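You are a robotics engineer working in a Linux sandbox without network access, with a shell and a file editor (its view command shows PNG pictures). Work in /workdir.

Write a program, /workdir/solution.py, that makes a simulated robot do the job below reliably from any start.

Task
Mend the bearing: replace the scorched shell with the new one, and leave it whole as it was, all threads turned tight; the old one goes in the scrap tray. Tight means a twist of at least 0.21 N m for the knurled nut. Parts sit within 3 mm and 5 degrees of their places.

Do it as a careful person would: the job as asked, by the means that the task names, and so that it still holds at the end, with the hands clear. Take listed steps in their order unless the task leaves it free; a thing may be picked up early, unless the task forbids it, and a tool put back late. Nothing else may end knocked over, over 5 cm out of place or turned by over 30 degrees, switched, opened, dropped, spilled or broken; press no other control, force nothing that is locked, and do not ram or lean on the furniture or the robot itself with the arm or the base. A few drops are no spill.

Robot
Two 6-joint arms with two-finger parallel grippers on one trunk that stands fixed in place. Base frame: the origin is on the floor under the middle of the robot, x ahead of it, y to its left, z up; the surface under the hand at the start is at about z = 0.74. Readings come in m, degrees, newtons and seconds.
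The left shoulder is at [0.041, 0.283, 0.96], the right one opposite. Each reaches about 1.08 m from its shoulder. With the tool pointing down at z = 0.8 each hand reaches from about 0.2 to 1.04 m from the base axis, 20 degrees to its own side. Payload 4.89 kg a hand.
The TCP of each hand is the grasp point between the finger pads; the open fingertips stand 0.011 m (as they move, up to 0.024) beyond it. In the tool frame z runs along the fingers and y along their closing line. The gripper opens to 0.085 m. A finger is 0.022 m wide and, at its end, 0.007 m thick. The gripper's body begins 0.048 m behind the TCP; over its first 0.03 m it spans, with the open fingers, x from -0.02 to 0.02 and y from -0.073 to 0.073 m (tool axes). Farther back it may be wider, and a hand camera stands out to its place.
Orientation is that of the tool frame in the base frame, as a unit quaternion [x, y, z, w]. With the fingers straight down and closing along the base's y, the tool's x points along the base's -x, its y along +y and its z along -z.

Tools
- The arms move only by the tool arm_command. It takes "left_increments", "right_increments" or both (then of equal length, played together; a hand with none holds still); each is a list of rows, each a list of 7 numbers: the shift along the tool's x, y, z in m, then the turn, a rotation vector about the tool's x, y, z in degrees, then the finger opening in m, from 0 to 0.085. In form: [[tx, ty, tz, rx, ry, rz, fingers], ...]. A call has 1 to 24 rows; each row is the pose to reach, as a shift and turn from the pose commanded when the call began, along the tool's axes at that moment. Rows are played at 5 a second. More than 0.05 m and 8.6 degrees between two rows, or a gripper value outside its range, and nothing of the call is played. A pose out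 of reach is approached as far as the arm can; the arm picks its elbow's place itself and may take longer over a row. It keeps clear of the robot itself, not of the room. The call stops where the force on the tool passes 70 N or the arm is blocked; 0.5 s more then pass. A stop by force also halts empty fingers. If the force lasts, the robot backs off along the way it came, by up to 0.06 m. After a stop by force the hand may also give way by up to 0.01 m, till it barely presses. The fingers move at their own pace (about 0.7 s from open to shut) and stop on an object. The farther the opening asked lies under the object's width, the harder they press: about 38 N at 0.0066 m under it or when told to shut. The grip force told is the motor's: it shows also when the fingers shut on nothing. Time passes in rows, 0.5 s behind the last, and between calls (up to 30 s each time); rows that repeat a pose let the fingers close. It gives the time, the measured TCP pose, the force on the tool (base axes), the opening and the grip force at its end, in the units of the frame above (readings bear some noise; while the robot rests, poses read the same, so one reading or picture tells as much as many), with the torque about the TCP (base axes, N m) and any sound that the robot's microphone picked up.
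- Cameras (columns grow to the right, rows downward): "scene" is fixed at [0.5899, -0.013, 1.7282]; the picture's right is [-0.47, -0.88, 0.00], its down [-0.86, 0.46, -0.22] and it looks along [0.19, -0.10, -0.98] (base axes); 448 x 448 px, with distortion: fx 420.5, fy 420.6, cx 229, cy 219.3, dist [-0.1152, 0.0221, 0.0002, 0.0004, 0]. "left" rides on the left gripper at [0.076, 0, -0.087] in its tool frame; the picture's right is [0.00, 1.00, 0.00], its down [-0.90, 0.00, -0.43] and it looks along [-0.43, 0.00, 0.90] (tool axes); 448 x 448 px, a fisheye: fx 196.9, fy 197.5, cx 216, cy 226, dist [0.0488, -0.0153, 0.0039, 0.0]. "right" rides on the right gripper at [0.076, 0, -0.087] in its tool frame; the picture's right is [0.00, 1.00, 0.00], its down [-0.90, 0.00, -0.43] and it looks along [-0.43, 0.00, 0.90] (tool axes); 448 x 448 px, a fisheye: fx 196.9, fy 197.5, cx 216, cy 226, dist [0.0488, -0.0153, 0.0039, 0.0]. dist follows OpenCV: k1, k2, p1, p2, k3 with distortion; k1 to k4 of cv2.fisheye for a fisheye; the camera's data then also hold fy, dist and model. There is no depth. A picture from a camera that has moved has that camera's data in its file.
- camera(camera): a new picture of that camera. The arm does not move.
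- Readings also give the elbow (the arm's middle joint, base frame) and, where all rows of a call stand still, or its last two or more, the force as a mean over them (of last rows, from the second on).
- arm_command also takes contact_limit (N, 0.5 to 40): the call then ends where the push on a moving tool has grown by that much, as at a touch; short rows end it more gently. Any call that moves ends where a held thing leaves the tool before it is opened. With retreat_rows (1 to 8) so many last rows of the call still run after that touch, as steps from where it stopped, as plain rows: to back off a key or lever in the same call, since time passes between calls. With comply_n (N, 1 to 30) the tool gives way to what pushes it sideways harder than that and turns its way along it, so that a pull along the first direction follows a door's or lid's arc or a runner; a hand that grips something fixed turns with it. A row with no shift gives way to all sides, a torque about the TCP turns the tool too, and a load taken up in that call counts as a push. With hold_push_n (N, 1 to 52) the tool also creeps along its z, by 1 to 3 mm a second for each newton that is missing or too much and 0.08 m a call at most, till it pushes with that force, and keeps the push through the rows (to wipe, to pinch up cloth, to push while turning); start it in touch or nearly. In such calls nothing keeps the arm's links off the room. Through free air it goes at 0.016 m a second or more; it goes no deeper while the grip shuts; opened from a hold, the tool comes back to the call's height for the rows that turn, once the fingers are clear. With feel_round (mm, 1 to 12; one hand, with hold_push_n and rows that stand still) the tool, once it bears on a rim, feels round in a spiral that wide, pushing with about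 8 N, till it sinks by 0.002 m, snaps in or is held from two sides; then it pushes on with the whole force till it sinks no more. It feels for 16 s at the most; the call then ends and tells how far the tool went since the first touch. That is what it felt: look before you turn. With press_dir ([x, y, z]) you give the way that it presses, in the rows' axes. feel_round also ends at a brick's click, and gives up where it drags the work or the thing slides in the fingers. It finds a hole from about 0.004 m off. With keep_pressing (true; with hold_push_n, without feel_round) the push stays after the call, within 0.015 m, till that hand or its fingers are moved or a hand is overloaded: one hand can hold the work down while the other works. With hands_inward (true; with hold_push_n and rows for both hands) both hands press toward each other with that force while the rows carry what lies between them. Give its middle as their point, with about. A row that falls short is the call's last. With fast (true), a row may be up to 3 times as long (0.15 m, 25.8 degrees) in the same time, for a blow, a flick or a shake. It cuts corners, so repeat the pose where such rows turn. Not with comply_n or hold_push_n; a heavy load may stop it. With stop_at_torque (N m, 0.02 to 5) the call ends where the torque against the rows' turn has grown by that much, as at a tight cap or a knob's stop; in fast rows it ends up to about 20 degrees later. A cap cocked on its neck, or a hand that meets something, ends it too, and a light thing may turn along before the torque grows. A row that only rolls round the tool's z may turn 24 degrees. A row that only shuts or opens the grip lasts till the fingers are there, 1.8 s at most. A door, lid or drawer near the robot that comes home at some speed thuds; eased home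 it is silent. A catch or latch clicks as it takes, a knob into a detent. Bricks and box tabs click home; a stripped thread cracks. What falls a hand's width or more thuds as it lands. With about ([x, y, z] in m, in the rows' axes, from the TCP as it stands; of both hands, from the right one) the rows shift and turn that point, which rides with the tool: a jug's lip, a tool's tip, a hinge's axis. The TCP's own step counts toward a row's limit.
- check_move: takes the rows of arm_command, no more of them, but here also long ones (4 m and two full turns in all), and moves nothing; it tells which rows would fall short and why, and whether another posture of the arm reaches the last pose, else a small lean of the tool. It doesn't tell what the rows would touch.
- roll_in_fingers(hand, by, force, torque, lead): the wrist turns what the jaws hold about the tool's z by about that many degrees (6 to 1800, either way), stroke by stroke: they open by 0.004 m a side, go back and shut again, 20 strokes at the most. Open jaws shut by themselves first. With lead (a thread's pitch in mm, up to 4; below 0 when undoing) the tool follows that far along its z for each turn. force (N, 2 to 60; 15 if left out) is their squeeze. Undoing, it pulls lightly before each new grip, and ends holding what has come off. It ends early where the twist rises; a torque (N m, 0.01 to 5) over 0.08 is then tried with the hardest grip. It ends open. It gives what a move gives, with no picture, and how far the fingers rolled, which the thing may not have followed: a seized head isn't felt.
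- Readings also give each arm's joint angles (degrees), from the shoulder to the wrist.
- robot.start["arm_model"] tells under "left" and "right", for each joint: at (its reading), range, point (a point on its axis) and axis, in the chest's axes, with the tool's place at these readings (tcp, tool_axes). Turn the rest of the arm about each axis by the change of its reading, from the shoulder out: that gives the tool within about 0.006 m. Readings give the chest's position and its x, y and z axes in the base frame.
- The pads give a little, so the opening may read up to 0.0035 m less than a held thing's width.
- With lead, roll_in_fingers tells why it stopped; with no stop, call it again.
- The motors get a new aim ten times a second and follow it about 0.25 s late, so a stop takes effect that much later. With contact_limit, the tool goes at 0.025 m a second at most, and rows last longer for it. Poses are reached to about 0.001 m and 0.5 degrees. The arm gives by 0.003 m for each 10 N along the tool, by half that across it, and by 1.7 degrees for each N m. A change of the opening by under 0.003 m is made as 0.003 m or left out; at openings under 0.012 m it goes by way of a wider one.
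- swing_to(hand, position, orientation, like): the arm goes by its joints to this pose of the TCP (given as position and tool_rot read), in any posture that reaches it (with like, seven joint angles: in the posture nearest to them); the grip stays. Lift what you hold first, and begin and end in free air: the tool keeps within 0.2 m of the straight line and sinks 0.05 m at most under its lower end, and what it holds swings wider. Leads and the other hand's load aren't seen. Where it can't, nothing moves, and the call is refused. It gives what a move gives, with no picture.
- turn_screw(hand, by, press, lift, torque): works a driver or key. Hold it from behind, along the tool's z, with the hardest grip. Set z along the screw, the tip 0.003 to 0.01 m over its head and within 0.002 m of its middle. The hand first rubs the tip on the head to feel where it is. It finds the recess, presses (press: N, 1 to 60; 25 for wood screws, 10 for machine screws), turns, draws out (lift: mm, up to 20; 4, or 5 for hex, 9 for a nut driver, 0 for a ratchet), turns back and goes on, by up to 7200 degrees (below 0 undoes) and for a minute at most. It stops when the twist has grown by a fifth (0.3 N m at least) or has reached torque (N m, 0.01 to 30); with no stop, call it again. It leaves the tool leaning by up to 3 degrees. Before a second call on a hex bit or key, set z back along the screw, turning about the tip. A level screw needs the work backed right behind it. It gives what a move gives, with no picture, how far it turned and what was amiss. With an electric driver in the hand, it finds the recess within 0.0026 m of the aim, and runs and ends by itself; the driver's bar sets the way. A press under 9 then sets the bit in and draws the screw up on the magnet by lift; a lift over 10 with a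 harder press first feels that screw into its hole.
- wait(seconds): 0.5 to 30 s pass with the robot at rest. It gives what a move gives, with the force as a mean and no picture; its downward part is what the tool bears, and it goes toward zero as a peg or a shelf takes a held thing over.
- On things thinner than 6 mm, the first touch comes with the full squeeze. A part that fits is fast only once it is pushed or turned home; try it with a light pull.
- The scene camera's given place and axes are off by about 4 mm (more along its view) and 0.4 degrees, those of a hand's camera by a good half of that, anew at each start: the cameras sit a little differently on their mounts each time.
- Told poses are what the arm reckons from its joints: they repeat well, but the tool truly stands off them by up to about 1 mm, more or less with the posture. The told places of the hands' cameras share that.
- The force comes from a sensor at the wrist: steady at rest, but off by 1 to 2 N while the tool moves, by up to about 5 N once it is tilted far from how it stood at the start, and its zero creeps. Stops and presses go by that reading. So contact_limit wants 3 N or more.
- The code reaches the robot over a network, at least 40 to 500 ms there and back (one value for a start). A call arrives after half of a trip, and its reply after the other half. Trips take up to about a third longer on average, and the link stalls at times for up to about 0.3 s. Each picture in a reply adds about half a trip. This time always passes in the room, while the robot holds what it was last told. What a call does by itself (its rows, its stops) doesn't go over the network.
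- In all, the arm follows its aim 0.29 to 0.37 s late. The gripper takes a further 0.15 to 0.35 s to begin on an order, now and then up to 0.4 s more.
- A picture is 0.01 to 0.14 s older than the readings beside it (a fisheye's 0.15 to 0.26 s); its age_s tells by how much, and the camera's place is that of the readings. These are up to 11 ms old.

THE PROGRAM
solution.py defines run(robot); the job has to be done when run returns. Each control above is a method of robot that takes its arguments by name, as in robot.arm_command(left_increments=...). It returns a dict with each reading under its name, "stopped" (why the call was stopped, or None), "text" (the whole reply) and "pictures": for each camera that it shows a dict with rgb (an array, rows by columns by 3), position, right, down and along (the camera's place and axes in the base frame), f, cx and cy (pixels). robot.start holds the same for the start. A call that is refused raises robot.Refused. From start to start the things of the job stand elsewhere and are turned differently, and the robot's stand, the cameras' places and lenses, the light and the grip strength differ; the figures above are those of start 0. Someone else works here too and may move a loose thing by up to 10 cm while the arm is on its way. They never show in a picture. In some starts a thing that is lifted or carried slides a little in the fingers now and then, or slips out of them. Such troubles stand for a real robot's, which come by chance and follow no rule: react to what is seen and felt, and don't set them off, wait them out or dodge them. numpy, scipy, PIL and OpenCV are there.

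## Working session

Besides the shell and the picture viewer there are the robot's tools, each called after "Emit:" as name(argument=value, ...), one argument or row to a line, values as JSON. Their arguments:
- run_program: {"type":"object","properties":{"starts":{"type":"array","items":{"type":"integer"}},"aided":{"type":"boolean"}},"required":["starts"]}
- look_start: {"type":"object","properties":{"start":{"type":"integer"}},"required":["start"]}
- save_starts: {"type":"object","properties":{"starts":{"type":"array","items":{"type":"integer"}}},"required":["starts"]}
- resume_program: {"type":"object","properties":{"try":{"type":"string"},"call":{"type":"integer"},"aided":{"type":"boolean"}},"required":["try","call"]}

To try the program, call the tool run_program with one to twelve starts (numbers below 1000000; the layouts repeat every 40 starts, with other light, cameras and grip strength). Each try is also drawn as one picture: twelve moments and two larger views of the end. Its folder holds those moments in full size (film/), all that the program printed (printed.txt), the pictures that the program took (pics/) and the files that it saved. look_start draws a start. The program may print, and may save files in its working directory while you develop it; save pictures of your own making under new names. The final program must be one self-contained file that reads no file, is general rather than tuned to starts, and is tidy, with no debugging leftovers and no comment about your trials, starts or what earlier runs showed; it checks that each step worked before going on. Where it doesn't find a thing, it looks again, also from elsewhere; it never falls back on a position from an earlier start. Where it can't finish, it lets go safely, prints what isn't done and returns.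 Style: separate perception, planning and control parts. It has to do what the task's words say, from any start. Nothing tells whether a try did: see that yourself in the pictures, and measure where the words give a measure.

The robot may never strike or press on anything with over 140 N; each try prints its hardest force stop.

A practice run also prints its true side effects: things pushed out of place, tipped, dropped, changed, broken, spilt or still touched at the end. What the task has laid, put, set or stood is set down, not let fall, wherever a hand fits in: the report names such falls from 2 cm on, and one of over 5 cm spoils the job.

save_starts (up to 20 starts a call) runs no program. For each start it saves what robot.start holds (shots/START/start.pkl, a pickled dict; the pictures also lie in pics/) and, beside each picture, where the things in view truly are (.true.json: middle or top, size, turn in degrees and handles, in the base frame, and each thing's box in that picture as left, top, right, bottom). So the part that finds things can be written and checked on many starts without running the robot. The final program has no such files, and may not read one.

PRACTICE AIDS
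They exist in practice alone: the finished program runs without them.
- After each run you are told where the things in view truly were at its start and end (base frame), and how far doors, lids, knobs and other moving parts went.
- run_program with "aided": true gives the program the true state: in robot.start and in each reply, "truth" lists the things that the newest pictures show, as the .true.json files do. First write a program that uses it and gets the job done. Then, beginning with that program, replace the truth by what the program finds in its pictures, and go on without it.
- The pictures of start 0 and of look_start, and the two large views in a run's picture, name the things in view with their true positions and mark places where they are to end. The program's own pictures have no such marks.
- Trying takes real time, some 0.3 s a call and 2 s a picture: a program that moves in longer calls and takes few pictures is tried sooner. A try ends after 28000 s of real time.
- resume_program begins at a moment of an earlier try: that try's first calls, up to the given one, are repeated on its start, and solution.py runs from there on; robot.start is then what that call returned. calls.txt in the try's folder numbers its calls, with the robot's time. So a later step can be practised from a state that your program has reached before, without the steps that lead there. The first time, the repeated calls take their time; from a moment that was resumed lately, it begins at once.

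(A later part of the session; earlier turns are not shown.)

View /workdir/view/a.png

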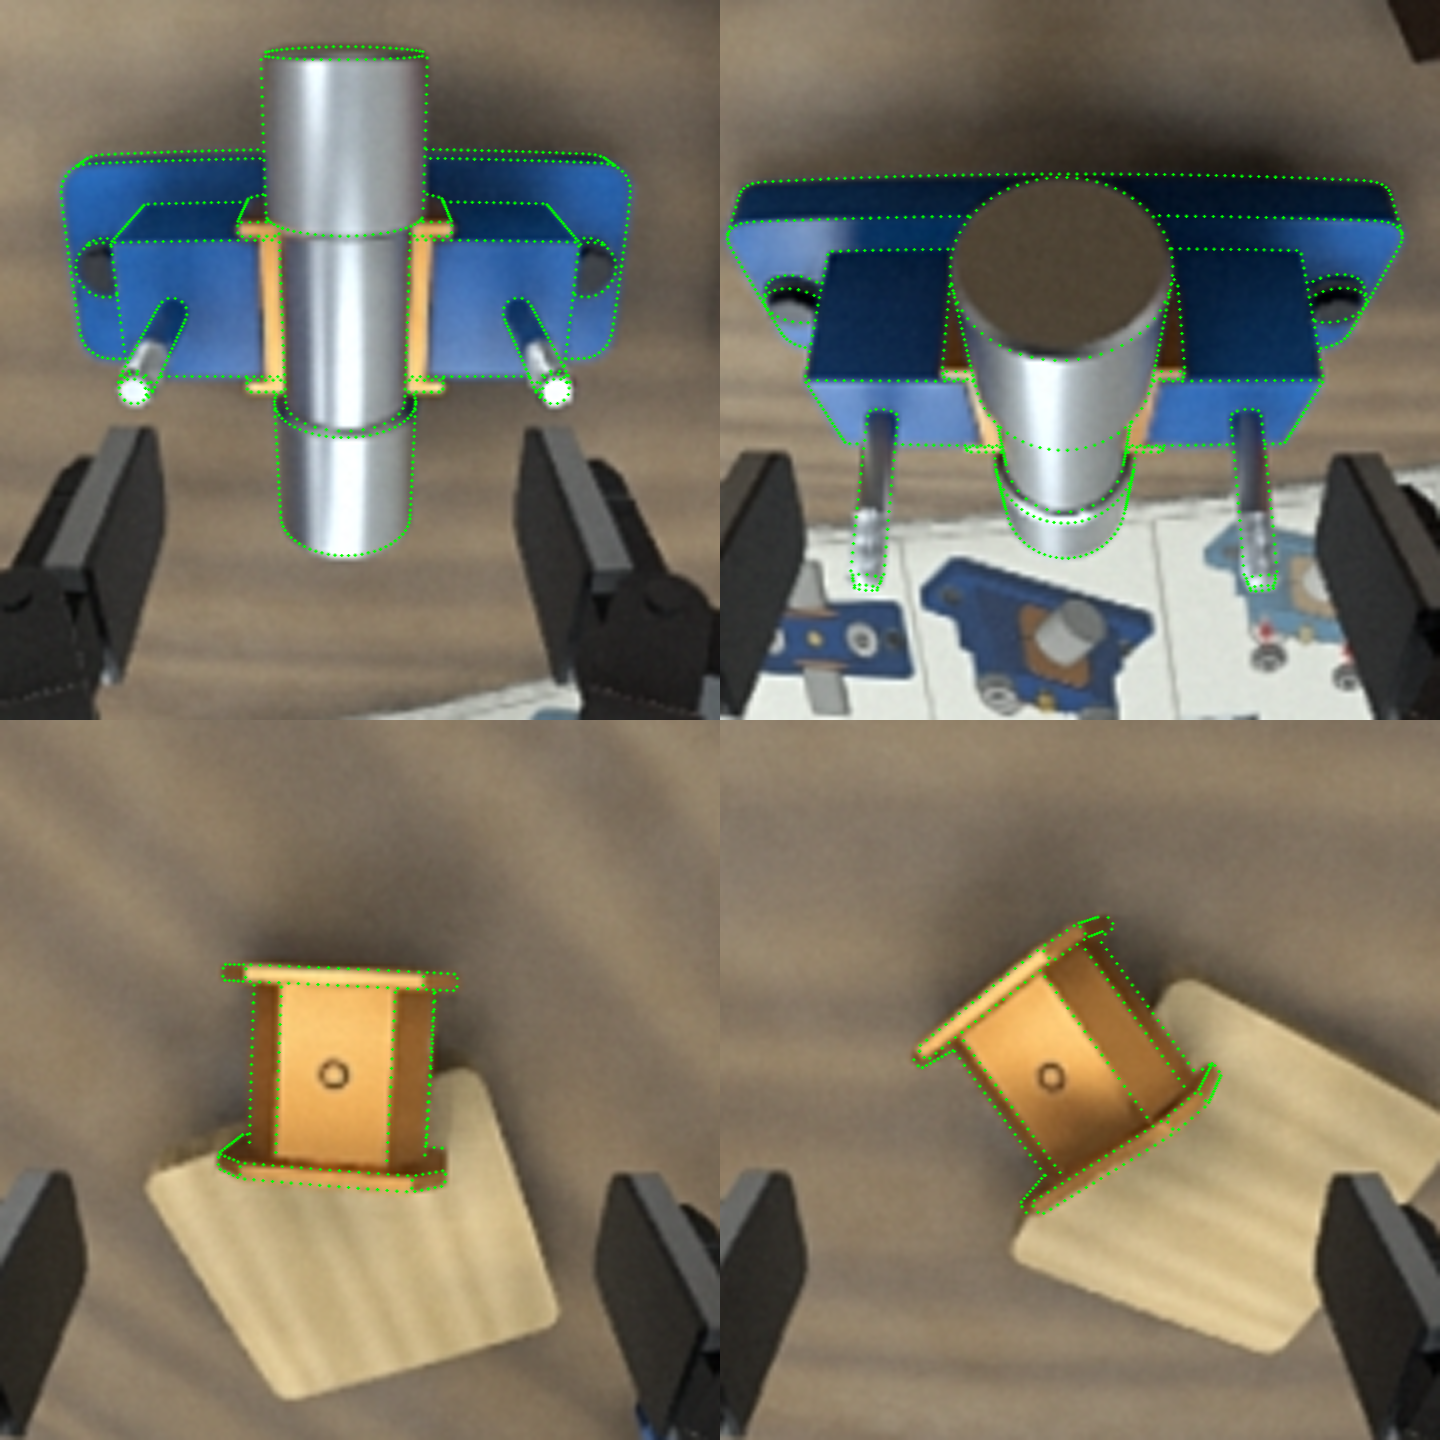

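```bash
cd /workdir; ls; ls src dev runs; cat src/00_head.py src/10_geom.py
```

```text
dev
pics
runs
shots
solution.py
src
start0
view
dev:
base.py
col.py
dims.pkl
dims2.pkl
e1.py
e2.py
e3.py
e4.py
g1.py
g2.py
g3.py
g4.py
m2.py
m3.py
models_param.py
mont.py
tab.py
xlib.py

runs:
003_start0
004_start0
005_start0
005_start1
006_start0
007_start0

src:
00_head.py
10_geom.py
20_models.py
30_fit.py
"""Mend a split bearing: nuts off, cap off, swap the upper shell, cap on, nuts on and tight.

Lengths are in metres and angles in degrees unless a name says otherwise. A pose is a 4 x 4 matrix.
The file has five parts: geometry, part models, perception, planning and control; the job follows them.
"""
import cv2
import numpy as np
from scipy import ndimage
from scipy.spatial.transform import Rotation

MM = 0.001


# ======================================================================================================
# Geometry
# ======================================================================================================

def pose(position=(0, 0, 0), rotation=None):
    result = np.eye(4)
    result[:3, 3] = position
    if rotation is not None:
        result[:3, :3] = rotation
    return result


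def shift(x=0.0, y=0.0, z=0.0):
    return pose((x, y, z))


def turn(axis, degrees):
    """A turn about 'x', 'y', 'z' or about a vector."""
    vector = np.eye(3)['xyz'.index(axis)] if isinstance(axis, str) else unit(axis)
    return pose(rotation=Rotation.from_rotvec(vector * np.radians(degrees)).as_matrix())


def small_motion(step):
    """The pose for three shifts (m) followed by a rotation vector (rad)."""
    return pose(step[:3], Rotation.from_rotvec(step[3:]).as_matrix())


def motion_of(frame):
    """The inverse of small_motion."""
    return np.r_[frame[:3, 3], Rotation.from_matrix(frame[:3, :3]).as_rotvec()]


def inverse(frame):
    return pose(-frame[:3, :3].T @ frame[:3, 3], frame[:3, :3].T)


def carry(frame, points):
    return np.asarray(points, float) @ frame[:3, :3].T + frame[:3, 3]


def unit(vector):
    vector = np.asarray(vector, float)
    return vector / np.maximum(np.linalg.norm(vector, axis=-1, keepdims=True), 1e-12)


def wrap(degrees, period=360.0):
    return (degrees + period / 2) % period - period / 2


def heading(frame):
    """The direction of a frame's x axis, seen from above."""
    return np.degrees(np.arctan2(frame[1, 0], frame[0, 0]))


def lean(frame):
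    """The angle between a frame's z axis and straight up."""
    return np.degrees(np.arccos(np.clip(frame[2, 2], -1, 1)))


def angle_between(first, second):
    return np.degrees(np.linalg.norm(motion_of(inverse(first) @ second)[3:]))


def lifted(frame, height):
    return shift(z=height) @ frame


def circle(radius, centre=(0, 0), start=0, end=360, sides=24):
    """Corners of a round outline or of an arc of it, anticlockwise if end > start."""
    whole = abs(end - start) == 360
    count = sides if whole else max(2, round(sides * abs(end - start) / 360)) + 1
    angles = np.radians(np.linspace(start, end, count, endpoint=not whole))
    return [(centre[0] + radius * np.cos(a), centre[1] + radius * np.sin(a)) for a in angles]


def rounded_box(half_x, half_y, radius=0.0):
    if not radius:
        return [(half_x, half_y), (-half_x, half_y), (-half_x, -half_y), (half_x, -half_y)]
    signs = ((1, 1), (-1, 1), (-1, -1), (1, -1))
    return [corner for k, (sx, sy) in enumerate(signs)
            for corner in circle(radius, (sx * (half_x - radius), sy * (half_y - radius)), 90 * k, 90 * k + 90, 16)]


class Prism:
    """An outline (mm; anticlockwise, holes clockwise) drawn out along z, or an x-z outline along y."""

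    def __init__(self, loops, low, high, colour, along='z'):
        self.loops = [np.array(loop, float) * MM for loop in loops]
        self.colour = colour
        self.axes = np.eye(3) if along == 'z' else np.array([[1.0, 0, 0], [0, 0, -1], [0, 1, 0]])
        self.low, self.high = (low * MM, high * MM) if along == 'z' else (-high * MM, -low * MM)
        self.starts = np.vstack(self.loops)
        self.sides = np.vstack([np.roll(loop, -1, 0) - loop for loop in self.loops])
        box_low, box_high = np.r_[self.starts.min(0), self.low], np.r_[self.starts.max(0), self.high]
        self.middle, self.radius = (box_low + box_high) / 2, np.linalg.norm(box_high - box_low) / 2

    def _in_outline(self, points):
        rise = points[:, 1, None] - self.starts[:, 1]
        crosses = (rise >= 0) != (rise >= self.sides[:, 1])
        slope = self.sides[:, 0] / np.where(np.abs(self.sides[:, 1]) < 1e-12, 1e-12, self.sides[:, 1])
        return (crosses & (points[:, 0, None] < self.starts[:, 0] + rise * slope)).sum(1) % 2 == 1

    def contains(self, points):
        local = points @ self.axes
        inside = (local[:, 2] > self.low) & (local[:, 2] < self.high)
        inside[inside] = self._in_outline(local[inside])
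        return inside

    def first_hit(self, eye, directions):
        """How far each unit ray from the eye goes before it meets the prism."""
        eye, directions = eye @ self.axes, directions @ self.axes
        result = np.full(len(directions), np.inf)
        near = np.linalg.norm(np.cross(directions, self.middle - eye), axis=1) < self.radius
        rays = directions[near]
        reach = np.full(len(rays), np.inf)
        with np.errstate(divide='ignore', invalid='ignore'):
            for level in (self.low, self.high):
                t = np.nan_to_num((level - eye[2]) / rays[:, 2], nan=-1, posinf=-1, neginf=-1)
                reach = np.where((t > 0) & self._in_outline(eye[:2] + t[:, None] * rays[:, :2]),
                                 np.minimum(reach, t), reach)
            offset = self.starts - eye[:2]
            cross = rays[:, 0, None] * self.sides[:, 1] - rays[:, 1, None] * self.sides[:, 0]
            t = (offset[:, 0] * self.sides[:, 1] - offset[:, 1] * self.sides[:, 0]) / cross
            share = (offset[:, 0] * rays[:, 1, None] - offset[:, 1] * rays[:, 0, None]) / cross
            level = eye[2] + t * rays[:, 2, None]
            wall = (t > 0) & (share >= 0) & (share <= 1) & (level > self.low) & (level < self.high)
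        result[near] = np.minimum(reach, np.where(wall, t, np.inf).min(1, initial=np.inf))
        return result

    def edges(self, spacing):
        """Rows of: a point on an edge, its direction, the two faces' normals, and whether it is a crease."""
        rows, up = [], np.array([0, 0, 1.0])
        for loop in self.loops:
            sides = np.c_[np.roll(loop, -1, 0) - loop, np.zeros(len(loop))]
            normals = np.cross(unit(sides), up)
            for k, (corner, side, normal) in enumerate(zip(loop, sides, normals)):
                for share in _spread(np.linalg.norm(side), spacing):
                    for level, face in ((self.low, -up), (self.high, up)):
                        rows.append([np.r_[corner, level] + share * side, unit(side), normal, face, [1, 0, 0]])
                crease = normal @ normals[k - 1] < 0.85
                for share in _spread(self.high - self.low, spacing):
                    point = np.r_[corner, self.low + share * (self.high - self.low)]
                    rows.append([point, up, normal, normals[k - 1], [crease, 0, 0]])
        rows = np.array(rows, float)
        return np.c_[(rows[:, :4] @ self.axes.T).reshape(-1, 12), rows[:, 4, 0]]

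    def surface(self, spacing):
        """Rows of: a point on the surface and its normal."""
        low, high = self.starts.min(0), self.starts.max(0)
        grid = np.array([(low[0] + a * (high[0] - low[0]), low[1] + b * (high[1] - low[1]))
                         for a in _spread(high[0] - low[0], spacing) for b in _spread(high[1] - low[1], spacing)])
        rows = [[(*point, level), (0, 0, face)] for point in grid[self._in_outline(grid)]
                for level, face in ((self.low, -1), (self.high, 1))]
        lengths = np.linalg.norm(self.sides, axis=1)
        ends = np.cumsum(lengths)
        for way in _spread(ends[-1], spacing) * ends[-1]:
            k = np.searchsorted(ends, way)
            side = self.sides[k] / lengths[k]
            point = self.starts[k] + side * (way - ends[k] + lengths[k])
            rows += [[(*point, self.low + share * (self.high - self.low)), (side[1], -side[0], 0)]
                     for share in _spread(self.high - self.low, spacing)]
        return (np.array(rows, float) @ self.axes.T).reshape(-1, 6)


def _spread(length, spacing):
    count = max(1, round(length / spacing))
    return (np.arange(count) + 0.5) / count


class Shape:
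    """A rigid thing made of prisms, with sample points on its edges and on its faces."""

    def __init__(self, prisms, spacing=2 * MM):
        self.prisms = prisms
        edges = np.vstack([prism.edges(spacing) for prism in prisms])
        self.edges = edges[self._stands_out(edges)]
        faces = [prism.surface(2 * spacing) for prism in prisms]
        colours = np.concatenate([[prism.colour] * len(rows) for prism, rows in zip(prisms, faces)])
        faces = np.vstack(faces)
        outside = ~self.contains(faces[:, :3] + 0.2 * MM * faces[:, 3:])
        self.points, self.normals, self.colours = faces[outside, :3], faces[outside, 3:], colours[outside]
        self.outline = self.edges[:, :3]
        self.middle = (self.outline.min(0) + self.outline.max(0)) / 2
        self.radius = np.linalg.norm(self.outline - self.middle, axis=1).max()

    def _stands_out(self, edges):
        """Leaves out edges that are buried in the shape or lie in one of its flat faces."""
        first = edges[:, 6:9]
        second = np.cross(edges[:, 3:6], first)
        angles = np.radians(np.arange(12) * 30 + 14)
        filled = sum(self.contains(edges[:, :3] + 0.3 * MM * (np.cos(a) * first + np.sin(a) * second)).astype(int)
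                     for a in angles)
        return (filled < 12) & ((filled != 6) | (edges[:, 12] == 0))

    def contains(self, points):
        return np.any([prism.contains(points) for prism in self.prisms], axis=0)

    def first_hit(self, place, eye, directions):
        local_eye, local_directions = carry(inverse(place), eye), directions @ place[:3, :3]
        return np.min([prism.first_hit(local_eye, local_directions) for prism in self.prisms], axis=0)

    def lowest(self, place):
        return carry(place, self.outline)[:, 2].min()
```

```bash
cd /workdir; cat src/20_models.py src/30_fit.py; cat dev/base.py dev/models_param.py
```

```text
# ======================================================================================================
# Models of the gripper and the parts
# ======================================================================================================

def tip_reach(opening):
    """How far the fingertips stand beyond the TCP at this opening."""
    return float(np.interp(opening, [0.0, 0.028, 0.035, 0.045, 0.060, 0.085],
                           [0.0238, 0.0234, 0.0230, 0.0217, 0.0189, 0.0107]))


class Gripper:
    """The room that the gripper takes at one opening, in the tool frame."""

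    def __init__(self, opening):
        gap, tip = opening / 2 / MM, tip_reach(opening) / MM
        pad = [(gap, tip), (gap, tip - 38), (gap + 16, tip - 38), (gap + 14, tip - 9), (gap + 7.5, tip - 6),
               (gap + 7.5, tip)]
        links = [(gap - 1, tip - 37), (0, -48), (0, -130), (45, -130), (73, -75), (gap + 31, tip - 44),
                 (gap + 16, tip - 33)]
        self.prisms = [Prism([[(side * y, z) for y, z in outline[::side]]], -half, half, 'dark', 'y')
                       for outline, half in ((pad, 11.5), (links, 21)) for side in (1, -1)]
        self.prisms.append(Prism([circle(40, sides=12)], -160, -62, 'dark'))
        self.prisms.append(Prism([rounded_box(18, 30, 0)], -135, -86, 'dark'))

    def first_hit(self, place, eye, directions):
        return Shape.first_hit(self, place @ turn('z', 90), eye, directions)


# ======================================================================================================
# Perception: pictures, and fitting part models to their edges
# ======================================================================================================

class Estimate:
    """A pose under estimation, and how far it may stray from its first value along and about its own axes."""

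    def __init__(self, value, mm=0.0, degrees=0.0):
        self.prior, self.value = value.copy(), value.copy()
        self.spread = np.r_[np.broadcast_to(mm, 3) * MM, np.radians(np.broadcast_to(degrees, 3))]

    @property
    def free(self):
        return self.spread.any()


class Body:
    """A shape that sits at an offset from an estimated pose."""

    def __init__(self, shape, estimate, offset=np.eye(4)):
        self.shape, self.offset = shape, offset
        self.estimate = estimate if isinstance(estimate, Estimate) else Estimate(estimate)

    @property
    def place(self):
        return self.estimate.value @ self.offset


class View:
    """A picture with its lens, its camera's place (corrected by the mount's estimate) and what blocks it."""

    def __init__(self, picture, mount=None, blockers=()):
        self.rgb = np.asarray(picture['rgb'])
        self.image = cv2.GaussianBlur(self.rgb.astype(np.float32), (0, 0), 0.6)
        axes = Rotation.from_matrix(np.c_[picture['right'], picture['down'], picture['along']]).as_matrix()
        self.told = pose(picture['position'], axes)
        self.mount = mount or Estimate(np.eye(4))
        self.blockers = list(blockers)
        self.focal = np.array([picture['f'], picture.get('fy', picture['f'])], float)
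        self.centre = np.array([picture['cx'], picture['cy']], float)
        self.fisheye = picture.get('model') == 'fisheye'
        self.dist = np.r_[np.asarray(picture.get('dist', ()), float), np.zeros(5)][:5]
        self.size = np.array(self.rgb.shape[1::-1])

    @property
    def frame(self):
        return self.told @ self.mount.value

    @property
    def eye(self):
        return self.frame[:3, 3]

    def pixels_of(self, local):
        """Pixels of points that are given in the camera's own axes."""
        k = self.dist
        if self.fisheye:
            radial = np.maximum(np.hypot(local[:, 0], local[:, 1]), 1e-9)
            angle = np.arctan2(radial, local[:, 2])
            bent = angle * (1 + angle ** 2 * (k[0] + angle ** 2 * (k[1] + angle ** 2 * (k[2] + angle ** 2 * k[3]))))
            flat = local[:, :2] * (bent / radial)[:, None]
        else:
            x, y = np.clip(local[:, :2] / np.maximum(local[:, 2:], 1e-6), -1.1, 1.1).T
            r2 = x * x + y * y
            gain = 1 + r2 * (k[0] + r2 * (k[1] + r2 * k[4]))
            flat = np.c_[x * gain + 2 * k[2] * x * y + k[3] * (r2 + 2 * x * x),
                         y * gain + 2 * k[3] * x * y + k[2] * (r2 + 2 * y * y)]
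        return flat * self.focal + self.centre

    def project(self, points):
        return self.pixels_of(carry(inverse(self.frame), points))

    def rays(self, pixels):
        """Unit directions, in the base frame, of the rays through these pixels."""
        pixels = np.asarray(pixels, float).reshape(-1, 1, 2)
        matrix = np.array([[self.focal[0], 0, self.centre[0]], [0, self.focal[1], self.centre[1]], [0, 0, 1]])
        flat = (cv2.fisheye.undistortPoints(pixels, matrix, self.dist[:4]) if self.fisheye
                else cv2.undistortPoints(pixels, matrix, self.dist)).reshape(-1, 2)
        return unit(np.c_[flat, np.ones(len(flat))]) @ self.frame[:3, :3].T

    def on_level(self, pixels, height):
        """Where the rays through these pixels meet a level plane."""
        rays = self.rays(pixels)
        return self.eye + rays * ((height - self.eye[2]) / np.minimum(rays[:, 2], -0.05))[:, None]

    def covers(self, pixels, margin=3):
        inside = np.all((pixels >= margin) & (pixels < self.size - 1 - margin), axis=1)
        if self.fisheye:
            inside &= np.linalg.norm(pixels - self.centre, axis=1) < self.size.min() / 2 - 4 - margin
        return inside

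    def sample(self, pixels, layer=None):
        """Values of the picture, or of a layer of the same size, at an array of pixels (... x 2)."""
        layer = self.image if layer is None else layer
        flat = pixels.reshape(-1, 2).astype(np.float32)
        padded = np.vstack([flat, np.zeros((1024 - len(flat) % 1024, 2), np.float32)]).reshape(-1, 1024, 2)
        values = cv2.remap(layer, padded, None, cv2.INTER_LINEAR, borderMode=cv2.BORDER_REPLICATE)
        return values.reshape(-1, *layer.shape[2:])[:len(flat)].reshape(pixels.shape[:-1] + layer.shape[2:])

    def sees(self, points, bodies=()):
        """Which points lie in the picture with nothing in front of them."""
        seen = self.covers(self.project(points))
        if seen.any():
            offsets = points[seen] - self.eye
            distances = np.linalg.norm(offsets, axis=1)
            free = np.ones(len(offsets), bool)
            for body in [*bodies, *self.blockers]:
                hits = body.shape.first_hit(body.place, self.eye, offsets / distances[:, None])
                free &= hits > distances - 0.3 * MM
            seen[seen] = free
        return seen

    def visible_edges(self, body, bodies):
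        """Indices of the body's edge samples that should show as edges in this picture."""
        edges, place = body.shape.edges, body.place
        sight = edges[:, :3] - carry(inverse(place), self.eye)
        first, second = (sight * edges[:, 6:9]).sum(1) < 0, (sight * edges[:, 9:12]).sum(1) < 0
        end_on = np.abs((unit(sight) * edges[:, 3:6]).sum(1)) > 0.96
        chosen = np.nonzero(np.where(edges[:, 12] > 0, first | second, first != second) & ~end_on)[0]
        outward = unit(edges[chosen, 6:9] + edges[chosen, 9:12])
        return chosen[self.sees(carry(place, edges[chosen, :3] + 0.15 * MM * outward), bodies)]


class EdgeMatch:
    """For the visible edge samples of one body in one view: the picture's edge found next to each."""

    STEP = 0.5
    CLEAR_EDGE = 8.0

    def __init__(self, view, body, bodies, reach):
        self.view, self.body = view, body
        self.chosen = view.visible_edges(body, bodies)
        edges = body.shape.edges[self.chosen]
        self.points = carry(body.offset, edges[:, :3])
        pixels = view.project(carry(body.place, edges[:, :3]))
        along = unit(view.project(carry(body.place, edges[:, :3] + 0.1 * MM * edges[:, 3:6])) - pixels)
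        self.across = np.c_[-along[:, 1], along[:, 0]]
        steps = np.arange(-reach - 2 * self.STEP, reach + 2.1 * self.STEP, self.STEP)
        line = pixels[:, None] + steps[:, None] * self.across[:, None]
        profile = sum(view.sample(line + side * along[:, None]) for side in (-1, 0, 1)) / 3
        slope = np.linalg.norm(profile[:, 2:] - profile[:, :-2], axis=2) / (2 * self.STEP)
        before, here, after, steps = slope[:, :-2], slope[:, 1:-1], slope[:, 2:], steps[2:-2]
        appeal = np.sqrt(here) * np.exp(-0.5 * (steps / (0.6 * reach)) ** 2) * ((here >= before) & (here > after))
        rows, best = np.arange(len(pixels)), appeal.argmax(1)
        before, here, after = before[rows, best], here[rows, best], after[rows, best]
        fine = np.clip(0.5 * (after - before) / np.maximum(2 * here - before - after, 1e-6), -0.5, 0.5)
        self.found = pixels + (steps[best] + fine * self.STEP)[:, None] * self.across
        self.strength = np.clip((here - 2.0) / self.CLEAR_EDGE, 0, 1) * (appeal[rows, best] > 0)

    def linearised(self):
        """The misses in pixels, and how they change with small motions of the body and of the camera."""
        body_to_camera = inverse(self.view.frame) @ self.body.estimate.value
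        local = carry(body_to_camera, self.points)
        pixels = self.view.pixels_of(local)
        slope = np.stack([((self.view.pixels_of(local + 1e-5 * axis) - pixels) * self.across).sum(1) / 1e-5
                          for axis in np.eye(3)], axis=1)
        own = slope @ body_to_camera[:3, :3]
        misses = ((pixels - self.found) * self.across).sum(1)
        return misses, np.c_[own, np.cross(self.points, own)], -np.c_[slope, np.cross(local, slope)]

    def agreement(self):
        """For each sample, 1 where a clear edge lies right on it, down to 0 where there is none."""
        return self.strength * np.exp(-0.5 * (self.linearised()[0] / 0.7) ** 2)


def fit_edges(views, bodies, reaches=(5, 3, 2, 1.5), scenery=()):
    """Moves the free estimates of the bodies and of the cameras' mounts till the models' edges lie on
    those of the pictures. Gives the share of the models' edges that the pictures bear out."""
    unknowns = [e for e in dict.fromkeys([b.estimate for b in bodies] + [v.mount for v in views]) if e.free]
    spread = np.maximum(np.concatenate([e.spread for e in unknowns] + [[]]), 1e-8)
    matches = []
    for reach in reaches:
        matches = [EdgeMatch(view, body, [*bodies, *scenery], reach) for view in views for body in bodies]
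        for _ in range(3 if unknowns else 0):
            strayed = np.concatenate([motion_of(inverse(e.prior) @ e.value) for e in unknowns])
            normal, pull = np.eye(len(spread)), -strayed / spread
            for match in matches:
                misses, by_body, by_camera = match.linearised()
                slopes = np.zeros((len(misses), len(spread)))
                for estimate, block in ((match.body.estimate, by_body), (match.view.mount, by_camera)):
                    if estimate.free:
                        column = 6 * unknowns.index(estimate)
                        slopes[:, column:column + 6] = block * spread[column:column + 6]
                weights = match.strength / (1 + (misses / (0.35 * reach)) ** 2) / (0.5 + 0.1 * reach ** 2)
                normal += slopes.T @ (slopes * weights[:, None])
                pull -= slopes.T @ (misses * weights)
            for estimate, step in zip(unknowns, (np.linalg.solve(normal, pull) * spread).reshape(-1, 6)):
                estimate.value = estimate.value @ small_motion(step)
    borne_out = np.concatenate([match.agreement() for match in matches])
    return borne_out.sum() / max(len(borne_out), 20)

import pickle, sys, json, os, glob, time
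for f in ['00_head','10_geom','20_models','30_fit']: exec(open(f'/workdir/src/{f}.py').read())
def toolpose(st,h): return pose(st[h+'_position'],Rotation.from_quat(st[h+'_tool_rot']).as_matrix())
def overlay(v,bodies,sc=4,box=(100,100,340,340),text=''):
    x0,y0,x1,y1=box
    im=cv2.resize(v.rgb[y0:y1,x0:x1,::-1].copy(),None,fx=sc,fy=sc,interpolation=cv2.INTER_CUBIC)
    for b in bodies:
        i=v.visible_edges(b,bodies); q=v.project(carry(b.place,b.shape.edges[i,:3]))
        for u,w in q: cv2.circle(im,(int((u-x0+.5)*sc*8-4),int((w-y0+.5)*sc*8-4)),int(2+1.5*sc),(0,255,0),-1,cv2.LINE_AA,3)
    cv2.putText(im,text,(4,14),0,0.45,(0,255,255),1)
    return im
def grid(ims,cols,name='view/a.png'):
    ims=list(ims)
    while len(ims)%cols: ims.append(np.zeros_like(ims[0]))
    cv2.imwrite(name,np.vstack([np.hstack(ims[i:i+cols]) for i in range(0,len(ims),cols)]))
def fmt(T): m=motion_of(T); return 'p[%.2f %.2f %.2f] r[%.2f %.2f %.2f]'%(*(m[:3]*1000),*np.degrees(m[3:]))
DIM=dict(plate_x=78,plate_y=28,plate_r=6,plate_top=-34,table=-46,house_x=56,house_y=17.5,house_top=0,
 bolt_x=67,bolt_r=7,bolt_h=5,shaft_r=16,shaft_y=55,stud_r=4,pilot_r=3.2,stud_top=38,pilot_top=43,
 fl_x=25,fl_top=28.5,fl_ch=8,fl_in=18.5,fl_out=22.5,bore=16,body_x=19.5,body_top=22,body_ch=9,
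 cap_x=28.5,cap_y=17.5,cap_top=31.5,wing_r=14,wing_top=30,hole_r=4.75,pk_x=20,pk_top=22,pk_ch=9,nip_r=5,nip_top=45,
 jr=15,sh_in=23.2,nut_r=14,hub_r=9,hub_top=7,nut_top=17,nut_bore=4,sx=42)
def arch(half,top,ch): return [(half,0),(half,top-ch),(half-ch,top),(ch-half,top),(-half,top-ch),(-half,0)]
def shell_prisms(d,colour,sg=1):
    bore=circle(d['bore'],start=180,end=0)
    f=lambda o:[[(sg*x,sg*z) for x,z in o+bore]]
    fl=f(arch(d['fl_x'],d['fl_top'],d['fl_ch']))
    return [Prism(fl,d['fl_in'],d['fl_out'],colour,'y'),Prism(fl,-d['fl_out'],-d['fl_in'],colour,'y'),
            Prism(f(arch(d['body_x'],d['body_top'],d['body_ch'])),-d['fl_in'],d['fl_in'],colour,'y')]
def base_prisms(d):
    P=[Prism([rounded_box(d['plate_x'],d['plate_y'],d['plate_r'])],d['table'],d['plate_top'],'blue'),
       Prism([rounded_box(d['house_x'],d['house_y'])],d['plate_top'],d['house_top'],'blue'),
       Prism([circle(d['shaft_r'],sides=32)],-d['shaft_y'],-d['sh_in'],'steel','y'),Prism([circle(d['shaft_r'],sides=32)],d['sh_in'],d['shaft_y'],'steel','y'),Prism([circle(d['jr'],sides=32)],-d['sh_in'],d['sh_in'],'steel','y')]
    P+=shell_prisms(d,'bronze',-1)[:2]
    for s in (-1,1):
        P+=[Prism([circle(d['bolt_r'],(s*d['bolt_x'],0),sides=12)],d['plate_top'],d['plate_top']+d['bolt_h'],'dark'),
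            Prism([circle(d['stud_r'],(s*d['sx'],0),sides=12)],d['house_top'],d['stud_top'],'steel'),
            Prism([circle(d['pilot_r'],(s*d['sx'],0),sides=12)],d['stud_top'],d['pilot_top'],'steel')]
    return P
def cap_prisms(d):
    o=[(d['cap_x'],0),(d['cap_x'],d['cap_top']),(-d['cap_x'],d['cap_top']),(-d['cap_x'],0)]+arch(d['pk_x'],d['pk_top'],d['pk_ch'])[::-1]
    P=[Prism([o],-d['cap_y'],d['cap_y'],'blue','y'),Prism([circle(d['nip_r'],sides=12)],d['cap_top'],d['nip_top'],'brass')]
    for s in (-1,1):
        w=[(d['cap_x'],d['wing_r']),(d['cap_x'],-d['wing_r'])]+circle(d['wing_r'],(d['sx'],0),-90,90)
        h=circle(d['hole_r'],(d['sx'],0),360,0,12)
        P.append(Prism([[(s*x,s*y) for x,y in l] for l in (w,h)],0,d['wing_top'],'blue'))
    return P
def nut_prisms(d):
    h=circle(d['nut_bore'],start=360,end=0,sides=12)
    return [Prism([circle(d['hub_r']),h],0,d['hub_top'],'steel'),Prism([circle(d['nut_r'],sides=32),h],d['hub_top'],d['nut_top'],'steel')]
```

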